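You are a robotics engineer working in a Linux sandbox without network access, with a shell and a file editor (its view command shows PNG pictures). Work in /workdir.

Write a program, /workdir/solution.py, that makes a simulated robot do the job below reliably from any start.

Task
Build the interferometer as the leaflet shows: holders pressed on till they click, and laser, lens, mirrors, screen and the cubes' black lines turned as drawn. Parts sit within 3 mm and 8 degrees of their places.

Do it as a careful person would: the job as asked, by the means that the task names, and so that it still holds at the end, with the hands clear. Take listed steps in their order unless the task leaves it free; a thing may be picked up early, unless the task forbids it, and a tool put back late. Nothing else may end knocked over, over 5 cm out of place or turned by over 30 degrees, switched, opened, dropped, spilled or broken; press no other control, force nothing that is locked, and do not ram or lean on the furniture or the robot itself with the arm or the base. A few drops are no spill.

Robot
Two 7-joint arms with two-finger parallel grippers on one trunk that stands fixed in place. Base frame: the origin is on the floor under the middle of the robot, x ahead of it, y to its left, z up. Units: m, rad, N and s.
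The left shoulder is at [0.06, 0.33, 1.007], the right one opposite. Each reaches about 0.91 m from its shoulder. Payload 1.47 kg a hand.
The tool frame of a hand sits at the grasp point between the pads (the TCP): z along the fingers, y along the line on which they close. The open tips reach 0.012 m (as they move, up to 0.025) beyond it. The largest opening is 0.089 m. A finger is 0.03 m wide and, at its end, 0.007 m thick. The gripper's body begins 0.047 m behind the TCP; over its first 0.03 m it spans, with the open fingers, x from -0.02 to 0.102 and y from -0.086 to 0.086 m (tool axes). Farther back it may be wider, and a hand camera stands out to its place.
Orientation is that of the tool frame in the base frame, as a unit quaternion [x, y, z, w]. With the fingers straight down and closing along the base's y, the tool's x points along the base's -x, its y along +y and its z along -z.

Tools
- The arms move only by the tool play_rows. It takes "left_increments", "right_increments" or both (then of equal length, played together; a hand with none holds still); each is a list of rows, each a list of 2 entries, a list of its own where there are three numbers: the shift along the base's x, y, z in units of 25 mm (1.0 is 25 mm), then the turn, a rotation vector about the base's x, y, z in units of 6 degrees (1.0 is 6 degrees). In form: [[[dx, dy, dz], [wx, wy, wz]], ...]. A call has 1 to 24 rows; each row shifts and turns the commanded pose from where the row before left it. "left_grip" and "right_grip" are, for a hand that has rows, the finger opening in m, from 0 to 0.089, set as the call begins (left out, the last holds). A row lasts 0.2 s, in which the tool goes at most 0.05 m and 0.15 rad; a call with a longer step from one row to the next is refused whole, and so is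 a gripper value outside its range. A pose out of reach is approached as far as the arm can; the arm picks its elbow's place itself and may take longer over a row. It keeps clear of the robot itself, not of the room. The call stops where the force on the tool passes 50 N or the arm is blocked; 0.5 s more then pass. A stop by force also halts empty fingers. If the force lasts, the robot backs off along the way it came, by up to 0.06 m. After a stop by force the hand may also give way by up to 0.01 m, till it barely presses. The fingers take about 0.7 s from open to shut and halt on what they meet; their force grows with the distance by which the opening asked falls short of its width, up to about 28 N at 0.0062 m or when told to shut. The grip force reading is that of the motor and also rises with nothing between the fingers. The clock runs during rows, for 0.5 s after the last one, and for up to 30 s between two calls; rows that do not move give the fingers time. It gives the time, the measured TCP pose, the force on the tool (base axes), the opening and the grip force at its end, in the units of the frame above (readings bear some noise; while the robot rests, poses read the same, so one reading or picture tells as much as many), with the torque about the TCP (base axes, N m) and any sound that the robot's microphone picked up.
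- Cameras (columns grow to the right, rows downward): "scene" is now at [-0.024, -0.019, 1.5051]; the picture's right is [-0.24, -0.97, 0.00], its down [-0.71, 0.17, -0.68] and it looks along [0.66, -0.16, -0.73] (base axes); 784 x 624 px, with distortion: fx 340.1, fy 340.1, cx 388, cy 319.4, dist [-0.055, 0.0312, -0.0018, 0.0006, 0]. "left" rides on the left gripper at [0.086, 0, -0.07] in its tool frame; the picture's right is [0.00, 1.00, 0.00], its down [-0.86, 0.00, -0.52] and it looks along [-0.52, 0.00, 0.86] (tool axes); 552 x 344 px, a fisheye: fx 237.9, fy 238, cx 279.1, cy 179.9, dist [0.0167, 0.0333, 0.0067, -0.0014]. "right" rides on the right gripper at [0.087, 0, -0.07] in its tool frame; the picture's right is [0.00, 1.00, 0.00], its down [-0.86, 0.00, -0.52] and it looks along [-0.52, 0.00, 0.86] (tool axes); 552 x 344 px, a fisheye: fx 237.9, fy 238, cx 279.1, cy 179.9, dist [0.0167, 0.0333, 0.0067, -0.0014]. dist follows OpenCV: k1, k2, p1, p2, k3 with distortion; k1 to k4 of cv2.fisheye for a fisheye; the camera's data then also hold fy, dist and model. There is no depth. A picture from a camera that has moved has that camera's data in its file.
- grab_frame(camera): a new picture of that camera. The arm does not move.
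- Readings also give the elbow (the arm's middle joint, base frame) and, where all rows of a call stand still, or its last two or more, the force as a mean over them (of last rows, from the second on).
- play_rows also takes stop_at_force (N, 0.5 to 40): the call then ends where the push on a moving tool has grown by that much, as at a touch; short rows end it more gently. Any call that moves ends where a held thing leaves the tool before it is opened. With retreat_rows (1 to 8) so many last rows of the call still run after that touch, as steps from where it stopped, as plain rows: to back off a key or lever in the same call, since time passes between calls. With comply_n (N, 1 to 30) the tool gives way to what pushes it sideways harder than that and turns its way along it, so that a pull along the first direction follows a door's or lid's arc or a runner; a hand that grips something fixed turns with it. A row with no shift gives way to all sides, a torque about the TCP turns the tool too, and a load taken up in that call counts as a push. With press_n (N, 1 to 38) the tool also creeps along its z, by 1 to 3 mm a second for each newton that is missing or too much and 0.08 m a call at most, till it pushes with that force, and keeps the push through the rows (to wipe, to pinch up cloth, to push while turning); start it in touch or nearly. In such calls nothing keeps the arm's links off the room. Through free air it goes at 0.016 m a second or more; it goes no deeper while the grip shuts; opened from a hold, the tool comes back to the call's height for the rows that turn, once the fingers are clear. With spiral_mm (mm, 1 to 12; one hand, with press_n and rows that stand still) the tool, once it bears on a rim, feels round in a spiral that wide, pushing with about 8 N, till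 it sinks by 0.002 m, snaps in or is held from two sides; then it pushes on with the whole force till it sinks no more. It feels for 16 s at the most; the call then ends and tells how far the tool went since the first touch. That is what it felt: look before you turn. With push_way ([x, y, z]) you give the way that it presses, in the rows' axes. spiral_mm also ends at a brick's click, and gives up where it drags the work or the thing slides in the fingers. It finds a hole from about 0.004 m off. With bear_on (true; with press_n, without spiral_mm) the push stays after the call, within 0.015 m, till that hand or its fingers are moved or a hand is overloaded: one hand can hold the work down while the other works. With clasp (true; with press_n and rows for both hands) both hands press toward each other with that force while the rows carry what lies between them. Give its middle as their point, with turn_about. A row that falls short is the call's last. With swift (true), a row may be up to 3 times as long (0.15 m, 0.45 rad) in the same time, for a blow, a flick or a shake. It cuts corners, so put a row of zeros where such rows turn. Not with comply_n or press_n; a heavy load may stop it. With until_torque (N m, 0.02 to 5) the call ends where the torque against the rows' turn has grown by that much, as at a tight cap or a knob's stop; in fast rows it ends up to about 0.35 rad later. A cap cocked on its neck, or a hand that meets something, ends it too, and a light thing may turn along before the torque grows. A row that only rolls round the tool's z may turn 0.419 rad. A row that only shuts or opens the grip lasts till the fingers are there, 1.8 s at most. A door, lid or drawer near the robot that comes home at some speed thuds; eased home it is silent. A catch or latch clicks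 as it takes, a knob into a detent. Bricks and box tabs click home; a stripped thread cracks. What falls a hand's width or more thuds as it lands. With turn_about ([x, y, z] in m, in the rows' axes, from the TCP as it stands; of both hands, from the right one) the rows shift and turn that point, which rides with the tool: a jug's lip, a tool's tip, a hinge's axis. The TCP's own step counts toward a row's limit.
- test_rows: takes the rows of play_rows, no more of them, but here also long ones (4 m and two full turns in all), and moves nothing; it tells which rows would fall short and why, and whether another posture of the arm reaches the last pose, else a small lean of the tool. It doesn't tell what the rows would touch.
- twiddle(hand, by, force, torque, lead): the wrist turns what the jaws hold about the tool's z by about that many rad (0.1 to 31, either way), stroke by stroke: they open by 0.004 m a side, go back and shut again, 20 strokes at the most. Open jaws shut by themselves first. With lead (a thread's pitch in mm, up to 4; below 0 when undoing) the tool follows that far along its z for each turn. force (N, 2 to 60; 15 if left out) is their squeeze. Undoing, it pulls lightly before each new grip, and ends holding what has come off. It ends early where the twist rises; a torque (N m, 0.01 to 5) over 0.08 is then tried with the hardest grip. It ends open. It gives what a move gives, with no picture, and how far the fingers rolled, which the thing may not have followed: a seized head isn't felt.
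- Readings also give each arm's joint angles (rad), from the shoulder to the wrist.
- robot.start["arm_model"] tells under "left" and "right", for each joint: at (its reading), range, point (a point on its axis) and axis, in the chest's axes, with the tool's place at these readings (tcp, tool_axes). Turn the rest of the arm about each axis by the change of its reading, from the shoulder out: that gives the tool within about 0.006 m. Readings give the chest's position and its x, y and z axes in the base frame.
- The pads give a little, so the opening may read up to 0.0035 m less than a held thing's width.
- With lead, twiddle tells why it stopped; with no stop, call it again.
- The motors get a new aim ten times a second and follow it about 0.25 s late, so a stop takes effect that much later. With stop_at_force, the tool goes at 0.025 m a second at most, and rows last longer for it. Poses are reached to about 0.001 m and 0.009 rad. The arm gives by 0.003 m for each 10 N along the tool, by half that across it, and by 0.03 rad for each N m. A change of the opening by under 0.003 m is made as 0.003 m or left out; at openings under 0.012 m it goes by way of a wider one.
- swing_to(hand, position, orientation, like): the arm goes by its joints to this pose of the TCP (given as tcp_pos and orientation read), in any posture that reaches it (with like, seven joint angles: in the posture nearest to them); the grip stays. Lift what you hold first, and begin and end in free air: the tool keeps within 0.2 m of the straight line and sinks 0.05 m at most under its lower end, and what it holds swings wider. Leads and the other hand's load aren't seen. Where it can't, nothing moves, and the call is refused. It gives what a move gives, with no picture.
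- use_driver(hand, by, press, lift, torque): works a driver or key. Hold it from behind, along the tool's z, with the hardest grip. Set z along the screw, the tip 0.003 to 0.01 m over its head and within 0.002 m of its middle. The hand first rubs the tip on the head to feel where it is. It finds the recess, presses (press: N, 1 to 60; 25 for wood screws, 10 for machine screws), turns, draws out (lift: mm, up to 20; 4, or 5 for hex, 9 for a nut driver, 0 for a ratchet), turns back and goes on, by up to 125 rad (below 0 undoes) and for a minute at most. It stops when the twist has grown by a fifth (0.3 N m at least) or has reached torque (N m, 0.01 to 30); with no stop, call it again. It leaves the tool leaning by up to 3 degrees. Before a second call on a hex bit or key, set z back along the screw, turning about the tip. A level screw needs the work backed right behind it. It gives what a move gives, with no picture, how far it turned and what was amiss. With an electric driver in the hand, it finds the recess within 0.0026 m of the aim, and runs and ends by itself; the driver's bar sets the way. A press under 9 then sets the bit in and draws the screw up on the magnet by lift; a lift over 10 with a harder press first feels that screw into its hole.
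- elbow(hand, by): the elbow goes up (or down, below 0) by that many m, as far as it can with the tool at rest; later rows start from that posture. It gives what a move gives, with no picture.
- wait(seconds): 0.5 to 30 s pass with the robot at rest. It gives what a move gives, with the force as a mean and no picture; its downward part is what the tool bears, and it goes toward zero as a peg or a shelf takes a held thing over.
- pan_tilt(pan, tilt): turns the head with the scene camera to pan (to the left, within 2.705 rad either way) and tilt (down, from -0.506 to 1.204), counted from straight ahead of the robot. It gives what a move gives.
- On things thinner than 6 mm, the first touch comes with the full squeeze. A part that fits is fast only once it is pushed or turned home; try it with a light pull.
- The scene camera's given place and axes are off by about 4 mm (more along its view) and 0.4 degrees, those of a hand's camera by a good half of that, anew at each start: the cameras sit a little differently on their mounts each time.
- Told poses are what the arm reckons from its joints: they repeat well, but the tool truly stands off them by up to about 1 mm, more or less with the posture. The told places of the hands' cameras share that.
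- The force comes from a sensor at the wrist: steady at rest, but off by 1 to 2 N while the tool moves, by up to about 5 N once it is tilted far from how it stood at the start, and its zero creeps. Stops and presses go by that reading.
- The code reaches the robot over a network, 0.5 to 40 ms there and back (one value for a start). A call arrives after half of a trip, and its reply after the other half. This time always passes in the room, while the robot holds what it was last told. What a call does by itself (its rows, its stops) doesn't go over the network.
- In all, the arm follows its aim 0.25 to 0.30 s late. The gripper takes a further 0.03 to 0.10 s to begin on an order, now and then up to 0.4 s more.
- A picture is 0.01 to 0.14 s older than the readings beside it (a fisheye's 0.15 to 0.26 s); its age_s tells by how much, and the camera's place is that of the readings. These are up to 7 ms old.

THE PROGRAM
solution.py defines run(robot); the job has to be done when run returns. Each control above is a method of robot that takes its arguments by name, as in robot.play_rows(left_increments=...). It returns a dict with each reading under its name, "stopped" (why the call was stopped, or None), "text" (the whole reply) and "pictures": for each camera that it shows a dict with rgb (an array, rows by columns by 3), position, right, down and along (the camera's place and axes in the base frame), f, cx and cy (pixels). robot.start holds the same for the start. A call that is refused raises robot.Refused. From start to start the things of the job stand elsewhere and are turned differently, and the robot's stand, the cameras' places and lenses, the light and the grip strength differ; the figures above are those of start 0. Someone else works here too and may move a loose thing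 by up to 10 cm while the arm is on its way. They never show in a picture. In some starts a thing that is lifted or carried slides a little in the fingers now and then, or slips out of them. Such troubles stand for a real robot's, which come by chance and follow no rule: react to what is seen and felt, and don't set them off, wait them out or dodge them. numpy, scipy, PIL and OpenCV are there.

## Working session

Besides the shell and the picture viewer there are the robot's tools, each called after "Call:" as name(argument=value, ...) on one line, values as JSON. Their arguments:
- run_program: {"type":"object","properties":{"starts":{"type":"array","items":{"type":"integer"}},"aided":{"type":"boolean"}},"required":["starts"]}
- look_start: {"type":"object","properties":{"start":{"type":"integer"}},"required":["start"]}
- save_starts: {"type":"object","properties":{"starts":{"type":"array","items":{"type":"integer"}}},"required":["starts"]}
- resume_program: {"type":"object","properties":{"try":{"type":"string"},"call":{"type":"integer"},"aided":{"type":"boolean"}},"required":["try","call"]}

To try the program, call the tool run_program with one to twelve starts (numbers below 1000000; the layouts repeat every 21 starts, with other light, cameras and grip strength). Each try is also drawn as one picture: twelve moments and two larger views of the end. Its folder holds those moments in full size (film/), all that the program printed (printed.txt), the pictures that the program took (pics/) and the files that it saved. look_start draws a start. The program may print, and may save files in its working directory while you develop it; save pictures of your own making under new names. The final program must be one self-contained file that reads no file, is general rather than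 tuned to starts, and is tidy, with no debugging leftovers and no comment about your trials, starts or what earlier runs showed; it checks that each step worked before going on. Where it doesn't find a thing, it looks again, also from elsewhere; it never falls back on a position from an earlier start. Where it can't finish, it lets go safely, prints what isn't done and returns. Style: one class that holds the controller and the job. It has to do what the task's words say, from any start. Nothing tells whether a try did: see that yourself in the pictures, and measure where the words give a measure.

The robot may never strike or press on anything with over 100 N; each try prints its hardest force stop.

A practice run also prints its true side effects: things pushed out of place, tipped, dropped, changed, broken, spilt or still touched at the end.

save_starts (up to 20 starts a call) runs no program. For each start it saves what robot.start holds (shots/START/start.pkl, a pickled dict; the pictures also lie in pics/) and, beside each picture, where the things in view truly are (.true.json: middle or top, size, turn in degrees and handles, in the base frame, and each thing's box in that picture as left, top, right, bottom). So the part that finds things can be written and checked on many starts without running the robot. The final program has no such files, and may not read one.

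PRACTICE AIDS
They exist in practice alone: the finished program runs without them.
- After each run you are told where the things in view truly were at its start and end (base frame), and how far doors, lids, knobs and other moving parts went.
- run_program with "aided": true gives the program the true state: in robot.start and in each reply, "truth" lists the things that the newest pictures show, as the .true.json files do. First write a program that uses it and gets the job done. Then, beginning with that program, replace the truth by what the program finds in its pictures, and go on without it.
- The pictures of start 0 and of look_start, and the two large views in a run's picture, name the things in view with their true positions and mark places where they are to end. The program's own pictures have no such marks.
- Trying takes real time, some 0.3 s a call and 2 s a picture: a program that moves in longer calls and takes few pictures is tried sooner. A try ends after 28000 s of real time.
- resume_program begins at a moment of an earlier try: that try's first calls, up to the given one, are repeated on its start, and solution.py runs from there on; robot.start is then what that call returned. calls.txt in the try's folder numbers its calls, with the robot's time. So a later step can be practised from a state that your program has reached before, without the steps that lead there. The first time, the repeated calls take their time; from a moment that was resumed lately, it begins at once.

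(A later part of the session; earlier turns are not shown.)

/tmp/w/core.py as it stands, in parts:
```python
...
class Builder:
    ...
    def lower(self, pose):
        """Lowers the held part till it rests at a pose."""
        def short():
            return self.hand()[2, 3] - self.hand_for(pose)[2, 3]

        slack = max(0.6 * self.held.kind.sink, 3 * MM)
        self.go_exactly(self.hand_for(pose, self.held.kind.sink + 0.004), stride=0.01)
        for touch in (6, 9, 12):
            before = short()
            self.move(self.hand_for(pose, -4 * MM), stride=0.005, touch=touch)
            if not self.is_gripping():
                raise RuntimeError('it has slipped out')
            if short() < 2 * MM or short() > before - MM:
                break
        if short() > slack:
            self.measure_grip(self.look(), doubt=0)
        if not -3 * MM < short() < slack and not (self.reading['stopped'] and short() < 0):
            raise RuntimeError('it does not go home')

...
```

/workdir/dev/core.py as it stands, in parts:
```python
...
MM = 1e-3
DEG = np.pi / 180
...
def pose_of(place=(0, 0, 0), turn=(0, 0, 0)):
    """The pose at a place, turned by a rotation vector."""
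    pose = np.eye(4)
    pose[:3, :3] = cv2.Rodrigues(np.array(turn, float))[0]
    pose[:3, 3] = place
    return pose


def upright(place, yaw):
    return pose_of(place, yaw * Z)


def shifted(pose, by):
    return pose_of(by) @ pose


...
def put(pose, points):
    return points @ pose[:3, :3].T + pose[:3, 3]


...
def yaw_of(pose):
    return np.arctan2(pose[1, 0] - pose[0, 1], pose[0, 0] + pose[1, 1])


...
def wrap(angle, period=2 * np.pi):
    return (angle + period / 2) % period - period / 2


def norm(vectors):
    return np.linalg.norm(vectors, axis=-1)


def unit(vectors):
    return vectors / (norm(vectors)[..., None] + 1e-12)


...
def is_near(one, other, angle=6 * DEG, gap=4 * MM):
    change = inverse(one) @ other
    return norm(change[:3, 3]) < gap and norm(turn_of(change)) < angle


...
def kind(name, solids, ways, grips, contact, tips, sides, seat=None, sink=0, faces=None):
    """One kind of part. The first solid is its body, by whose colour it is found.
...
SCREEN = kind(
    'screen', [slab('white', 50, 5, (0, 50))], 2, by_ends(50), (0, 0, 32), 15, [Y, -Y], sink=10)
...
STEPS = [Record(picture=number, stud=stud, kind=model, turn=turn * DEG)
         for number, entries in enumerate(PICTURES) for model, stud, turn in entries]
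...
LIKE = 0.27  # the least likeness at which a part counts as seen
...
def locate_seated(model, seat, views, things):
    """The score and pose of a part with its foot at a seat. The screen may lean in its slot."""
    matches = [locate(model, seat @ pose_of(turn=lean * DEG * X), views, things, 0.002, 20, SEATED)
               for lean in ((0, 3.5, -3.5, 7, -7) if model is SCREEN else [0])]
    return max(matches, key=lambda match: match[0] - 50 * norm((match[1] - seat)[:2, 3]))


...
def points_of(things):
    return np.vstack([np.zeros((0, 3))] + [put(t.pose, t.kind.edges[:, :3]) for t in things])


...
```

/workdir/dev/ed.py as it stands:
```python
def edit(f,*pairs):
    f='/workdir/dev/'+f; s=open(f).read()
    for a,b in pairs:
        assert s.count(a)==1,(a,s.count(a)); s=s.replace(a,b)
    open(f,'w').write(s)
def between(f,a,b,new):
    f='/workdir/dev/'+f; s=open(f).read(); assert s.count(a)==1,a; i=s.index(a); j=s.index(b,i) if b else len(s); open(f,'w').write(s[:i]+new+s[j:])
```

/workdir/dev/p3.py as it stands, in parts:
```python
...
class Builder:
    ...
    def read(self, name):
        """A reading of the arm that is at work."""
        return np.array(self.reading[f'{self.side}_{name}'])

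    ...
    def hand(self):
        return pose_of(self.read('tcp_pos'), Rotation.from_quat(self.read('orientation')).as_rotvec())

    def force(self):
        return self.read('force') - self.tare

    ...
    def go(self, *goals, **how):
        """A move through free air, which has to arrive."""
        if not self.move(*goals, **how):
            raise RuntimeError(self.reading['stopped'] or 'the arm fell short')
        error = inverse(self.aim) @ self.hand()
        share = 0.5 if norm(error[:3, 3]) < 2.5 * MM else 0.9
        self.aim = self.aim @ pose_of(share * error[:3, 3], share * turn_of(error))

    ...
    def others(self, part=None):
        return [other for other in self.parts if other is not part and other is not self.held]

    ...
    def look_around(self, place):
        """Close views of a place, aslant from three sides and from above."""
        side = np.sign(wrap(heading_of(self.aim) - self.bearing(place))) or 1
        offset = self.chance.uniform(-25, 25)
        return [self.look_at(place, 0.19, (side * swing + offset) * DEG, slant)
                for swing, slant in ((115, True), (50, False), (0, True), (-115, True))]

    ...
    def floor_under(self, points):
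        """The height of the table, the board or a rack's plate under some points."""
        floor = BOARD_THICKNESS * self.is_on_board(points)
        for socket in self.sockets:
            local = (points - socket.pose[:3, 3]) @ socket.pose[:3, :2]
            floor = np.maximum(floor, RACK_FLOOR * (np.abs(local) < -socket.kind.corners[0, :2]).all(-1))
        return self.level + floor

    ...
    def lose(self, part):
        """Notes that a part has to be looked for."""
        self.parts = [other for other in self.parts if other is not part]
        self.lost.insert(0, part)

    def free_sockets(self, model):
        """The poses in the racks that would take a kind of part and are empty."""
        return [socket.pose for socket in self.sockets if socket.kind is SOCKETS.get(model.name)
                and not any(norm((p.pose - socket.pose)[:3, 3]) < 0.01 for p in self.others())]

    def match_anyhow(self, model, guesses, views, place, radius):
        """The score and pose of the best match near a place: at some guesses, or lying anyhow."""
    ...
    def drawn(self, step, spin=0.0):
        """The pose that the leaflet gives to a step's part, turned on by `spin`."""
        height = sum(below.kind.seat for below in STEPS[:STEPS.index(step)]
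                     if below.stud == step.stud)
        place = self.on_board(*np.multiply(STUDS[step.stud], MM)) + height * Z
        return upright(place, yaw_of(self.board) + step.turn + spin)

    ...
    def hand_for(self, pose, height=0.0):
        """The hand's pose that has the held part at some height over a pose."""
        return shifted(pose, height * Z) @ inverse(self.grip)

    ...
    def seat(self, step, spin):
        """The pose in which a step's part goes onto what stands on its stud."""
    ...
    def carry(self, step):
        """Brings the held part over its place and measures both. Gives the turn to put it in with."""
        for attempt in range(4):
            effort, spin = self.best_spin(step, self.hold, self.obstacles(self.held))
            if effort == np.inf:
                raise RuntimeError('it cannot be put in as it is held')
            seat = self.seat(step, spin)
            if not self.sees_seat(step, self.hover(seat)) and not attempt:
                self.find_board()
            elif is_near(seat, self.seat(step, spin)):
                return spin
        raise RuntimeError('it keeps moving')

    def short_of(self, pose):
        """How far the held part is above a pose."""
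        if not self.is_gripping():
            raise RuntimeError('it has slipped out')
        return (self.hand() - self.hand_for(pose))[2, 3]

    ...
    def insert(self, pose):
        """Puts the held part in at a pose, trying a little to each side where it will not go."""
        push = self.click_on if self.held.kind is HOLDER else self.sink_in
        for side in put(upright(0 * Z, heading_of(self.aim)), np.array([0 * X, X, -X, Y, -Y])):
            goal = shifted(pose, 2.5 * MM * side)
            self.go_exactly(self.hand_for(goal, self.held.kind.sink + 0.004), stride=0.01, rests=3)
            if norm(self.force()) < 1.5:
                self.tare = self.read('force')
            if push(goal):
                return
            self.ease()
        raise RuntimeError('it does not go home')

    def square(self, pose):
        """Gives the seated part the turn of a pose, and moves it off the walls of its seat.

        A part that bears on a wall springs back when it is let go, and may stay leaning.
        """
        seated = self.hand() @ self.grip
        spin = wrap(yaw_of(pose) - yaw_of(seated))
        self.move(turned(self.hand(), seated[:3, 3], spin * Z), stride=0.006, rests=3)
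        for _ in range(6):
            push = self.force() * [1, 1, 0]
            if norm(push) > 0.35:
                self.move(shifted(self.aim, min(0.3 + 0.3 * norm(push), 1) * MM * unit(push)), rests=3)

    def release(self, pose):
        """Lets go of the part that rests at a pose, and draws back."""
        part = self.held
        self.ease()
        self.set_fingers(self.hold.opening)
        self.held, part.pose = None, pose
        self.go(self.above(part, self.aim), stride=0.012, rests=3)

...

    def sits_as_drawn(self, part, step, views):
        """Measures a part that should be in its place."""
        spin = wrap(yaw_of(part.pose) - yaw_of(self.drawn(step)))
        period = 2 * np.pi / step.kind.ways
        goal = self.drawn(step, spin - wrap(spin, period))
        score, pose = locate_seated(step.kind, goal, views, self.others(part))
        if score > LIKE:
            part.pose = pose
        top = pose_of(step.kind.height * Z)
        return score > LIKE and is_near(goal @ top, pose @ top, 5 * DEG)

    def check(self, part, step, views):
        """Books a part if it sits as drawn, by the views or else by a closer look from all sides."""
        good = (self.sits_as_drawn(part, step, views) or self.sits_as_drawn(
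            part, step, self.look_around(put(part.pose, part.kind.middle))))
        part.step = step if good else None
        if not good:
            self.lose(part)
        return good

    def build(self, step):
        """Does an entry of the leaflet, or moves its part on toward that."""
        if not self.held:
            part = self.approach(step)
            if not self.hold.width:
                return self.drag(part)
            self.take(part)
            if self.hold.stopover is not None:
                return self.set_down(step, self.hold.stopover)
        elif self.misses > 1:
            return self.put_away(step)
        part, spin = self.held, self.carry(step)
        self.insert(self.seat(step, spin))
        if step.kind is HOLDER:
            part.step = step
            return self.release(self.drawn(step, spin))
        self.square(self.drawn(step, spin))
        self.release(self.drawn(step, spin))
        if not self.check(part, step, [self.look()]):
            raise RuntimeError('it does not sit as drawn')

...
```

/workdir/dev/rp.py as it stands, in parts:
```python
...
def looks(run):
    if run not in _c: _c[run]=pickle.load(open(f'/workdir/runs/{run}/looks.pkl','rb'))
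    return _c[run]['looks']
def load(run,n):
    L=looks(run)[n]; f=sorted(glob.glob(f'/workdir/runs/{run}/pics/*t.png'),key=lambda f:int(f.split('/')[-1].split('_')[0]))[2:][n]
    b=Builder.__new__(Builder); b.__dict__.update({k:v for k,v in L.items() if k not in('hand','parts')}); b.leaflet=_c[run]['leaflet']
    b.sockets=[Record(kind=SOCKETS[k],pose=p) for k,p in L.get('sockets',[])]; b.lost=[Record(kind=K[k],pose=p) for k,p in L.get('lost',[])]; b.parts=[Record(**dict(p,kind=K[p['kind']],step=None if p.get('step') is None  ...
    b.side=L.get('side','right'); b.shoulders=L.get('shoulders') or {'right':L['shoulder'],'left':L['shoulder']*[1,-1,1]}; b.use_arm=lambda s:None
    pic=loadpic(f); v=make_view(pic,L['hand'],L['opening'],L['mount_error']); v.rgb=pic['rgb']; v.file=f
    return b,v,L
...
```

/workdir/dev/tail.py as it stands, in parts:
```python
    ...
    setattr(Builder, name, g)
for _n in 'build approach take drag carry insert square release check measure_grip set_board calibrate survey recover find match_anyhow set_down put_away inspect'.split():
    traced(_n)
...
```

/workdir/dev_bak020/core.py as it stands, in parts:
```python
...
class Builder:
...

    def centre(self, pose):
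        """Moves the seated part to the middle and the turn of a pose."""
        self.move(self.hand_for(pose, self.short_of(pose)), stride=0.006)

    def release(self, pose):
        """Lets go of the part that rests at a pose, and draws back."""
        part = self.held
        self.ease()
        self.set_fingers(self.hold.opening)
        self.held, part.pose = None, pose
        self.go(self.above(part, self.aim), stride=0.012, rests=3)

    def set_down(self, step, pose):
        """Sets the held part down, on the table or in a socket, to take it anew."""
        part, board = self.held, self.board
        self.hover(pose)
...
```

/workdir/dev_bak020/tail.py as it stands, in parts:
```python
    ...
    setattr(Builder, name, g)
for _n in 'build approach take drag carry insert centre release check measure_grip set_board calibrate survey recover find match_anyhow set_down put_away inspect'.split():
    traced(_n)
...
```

View /workdir/v/a.png

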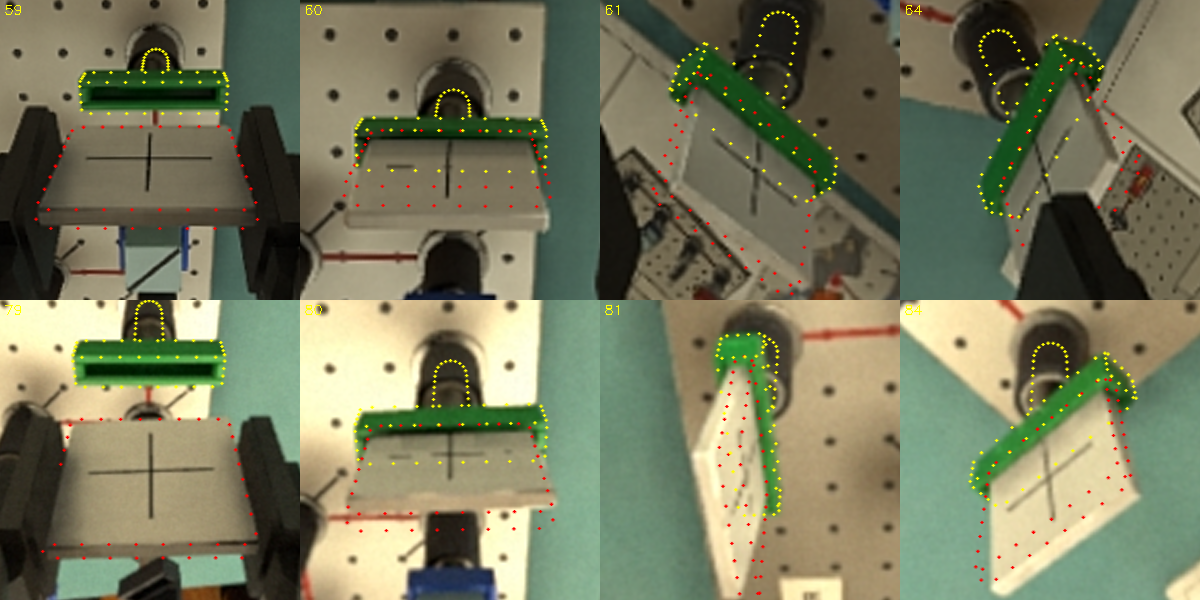

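```bash
cd /workdir && export OMP_NUM_THREADS=1 OPENBLAS_NUM_THREADS=1 && python3 - <<'E'
import sys; sys.path.insert(0,'dev')
from ed import *
between('p3.py','    def square(self, pose):','    def release(','''    def centre(self, pose):
        """Moves the seated part to the middle and the turn of a pose, off the walls of its seat.

        A part that touches a wall springs back when it is let go, and may stay leaning.
        """
        goal = self.hand_for(pose, self.short_of(pose))
        for _ in range(6):
            self.go(goal, stride=0.006, rests=3)
            error, push = (self.hand() - goal)[:3, 3], self.force() * [1, 1, 0]
            if norm(push) > 1:
                goal = shifted(goal, error + 0.8 * MM * unit(push))
            elif abs(error @ pose[:3, 1]) < 0.45 * MM:
                break

''')
edit('p3.py',("        self.square(self.drawn(step, spin))\n","        self.centre(upright(seat[:3, 3], yaw_of(self.drawn(step, spin))))\n"),
("        self.insert(self.seat(step, spin))\n","        seat = self.seat(step, spin)\n        self.insert(seat)\n"),
("""stride=0.01, rests=3)
            if norm(self.force()) < 1.5:
                self.tare = self.read('force')
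""","stride=0.01)\n"))
between('p3.py','    def sits_as_drawn(','    def build(','''    def check(self, part, step, views):
        """Books a part if it sits as drawn, by the views or else by a closer look from all sides."""
        spin, top = yaw_of(part.pose) - yaw_of(self.drawn(step)), pose_of(step.kind.height * Z)
        spin -= wrap(spin, 2 * np.pi / step.kind.ways)
        for closer in (False, True):
            if closer:
                views = self.look_around(put(part.pose, step.kind.middle))
            goal = self.drawn(step, spin)
            score, pose = locate_seated(step.kind, goal, views, self.others(part))
            if score > LIKE and is_near(goal @ top, pose @ top, 5 * DEG):
                part.pose, part.step = pose, step
                return True
        part.pose, part.step = pose, None
        if score < 1.8 * LIKE:
            self.lose(part)
        return False

''')
edit('tail.py',('insert square release','insert centre release'))
E
sh mk.sh; cat > dev/t66.py <<'E'
from rp import *
import core
run=sys.argv[1]
ns=[n for n,L in enumerate(looks(run)) if L['step'].startswith('screen@') and L['phase']=='find']
out=[]
for i in range(0,96,4):
    views=[load(run,n)[1] for n in ns[i:i+4]]; b=load(run,ns[i+3])[0]
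    A=np.array([v.pose[:3,3] for v in views]); place=views[1].hand[:3,3]*[1,1,0]+.76*Z
    step=[s for s in STEPS if s.kind is SCREEN][0]; t=time.time()
    s,p=b.match_anyhow(SCREEN,[q.pose for q in b.lost]+[b.drawn(step)]+b.free_sockets(SCREEN),views,place,.16)
    if p is None: print(i,'none'); continue
    pts=put(p,SCREEN.edges[:,:3]); gap=KDTree(points_of(b.others()+b.sockets)).query(pts)[0].min()
    print(i,'%.2f'%s,(put(p,SCREEN.middle)/MM).round(),p[2,:3].round(1),'air %.0f thing %.0f leaf %.0f t%.0f'%((pts[:,2]-b.floor_under(pts)).min()/MM,gap/MM,KDTree(b.leaflet).query(pts)[0].min()/MM,time.time()-t),flush=True)
E
timeout 570 python3 dev/t66.py 030_start2222
```

```text
0 0.32 [ 805. -403.  846.] [-0.   0.1  1. ] air 63 thing 3 leaf 86 t54
4 0.18 [ 798. -232.  788.] [-0.  -0.5  0.9] air 7 thing 49 leaf 101 t60
8 0.23 [ 709. -399.  752.] [-0.3 -0.9  0.2] air -19 thing 7 leaf 141 t46
12 0.26 [ 806. -403.  849.] [-0.  -0.2  1. ] air 66 thing 2 leaf 83 t57
16 0.27 [ 891. -359.  768.] [-0.3 -0.5  0.8] air -1 thing 59 leaf 1 t59
20 0.20 [ 805. -402.  847.] [-0.   0.1  1. ] air 64 thing 3 leaf 86 t52
24 0.26 [ 854. -520.  772.] [0. 0. 1.] air 6 thing 81 leaf 4 t46
28 0.25 [ 863. -413.  811.] [-0.6 -0.7  0.5] air 44 thing 28 leaf 5 t59
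32 0.27 [ 630. -608.  754.] [ 0.3 -0.9 -0. ] air -2 thing 0 leaf 193 t34
36 0.25 [ 671. -411.  754.] [-0.6 -0.8  0. ] air -21 thing 12 leaf 179 t44
```

```bash
cd /workdir && ls && cat mk.sh && wc -l dev/p*.py dev/core.py dev/tail.py && ls dev
```

```text
base.py
cal0.py
cal5.npy
crop.py
data
dev
dev_bak016
dev_bak020
dims.py
leaf.py
mk.sh
mont.py
pics
runs
sharp.py
sheet.py
shots
solution.py
start0
survey.py
v
vis0.py
cd /workdir; cat dev/p1.py dev/p2.py dev/p2b.py dev/p3.py > dev/core.py
if [ "$1" = dev ]; then cat dev/core.py dev/tail.py $2 > solution.py; fi
if [ "$1" = final ]; then cp dev/core.py solution.py; fi
   665 dev/p1.py
   254 dev/p2.py
   156 dev/p2b.py
   885 dev/p3.py
  1960 dev/core.py
    68 dev/tail.py
  3988 total
brief.py
colours.py
core.py
ds.py
ed.py
h_drop.py
h_few.py
h_lean.py
h_post.py
h_slip.py
lint.py
mkstate.py
old
old012
p1.py
p2.py
p2b.py
p3.py
rp.py
t1.py
t10.py
t11.py
t12.py
t13.py
t14.py
t15.py
t16.py
t17.py
t18.py
t19.py
t2.py
t20.py
t21.py
t22.py
t23.py
t3.py
t30.py
t31.py
t32.py
t33.py
t34.py
t35.py
t36.py
t4.py
t40.py
t41.py
t42.py
t43.py
t5.py
t50.py
t51.py
t52.py
t53.py
t54.py
t55.py
t56.py
t6.py
t60.py
t61.py
t62.py
t63.py
t64.py
t65.py
t66.py
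t7.py
t8.py
t9.py
tail.py
```

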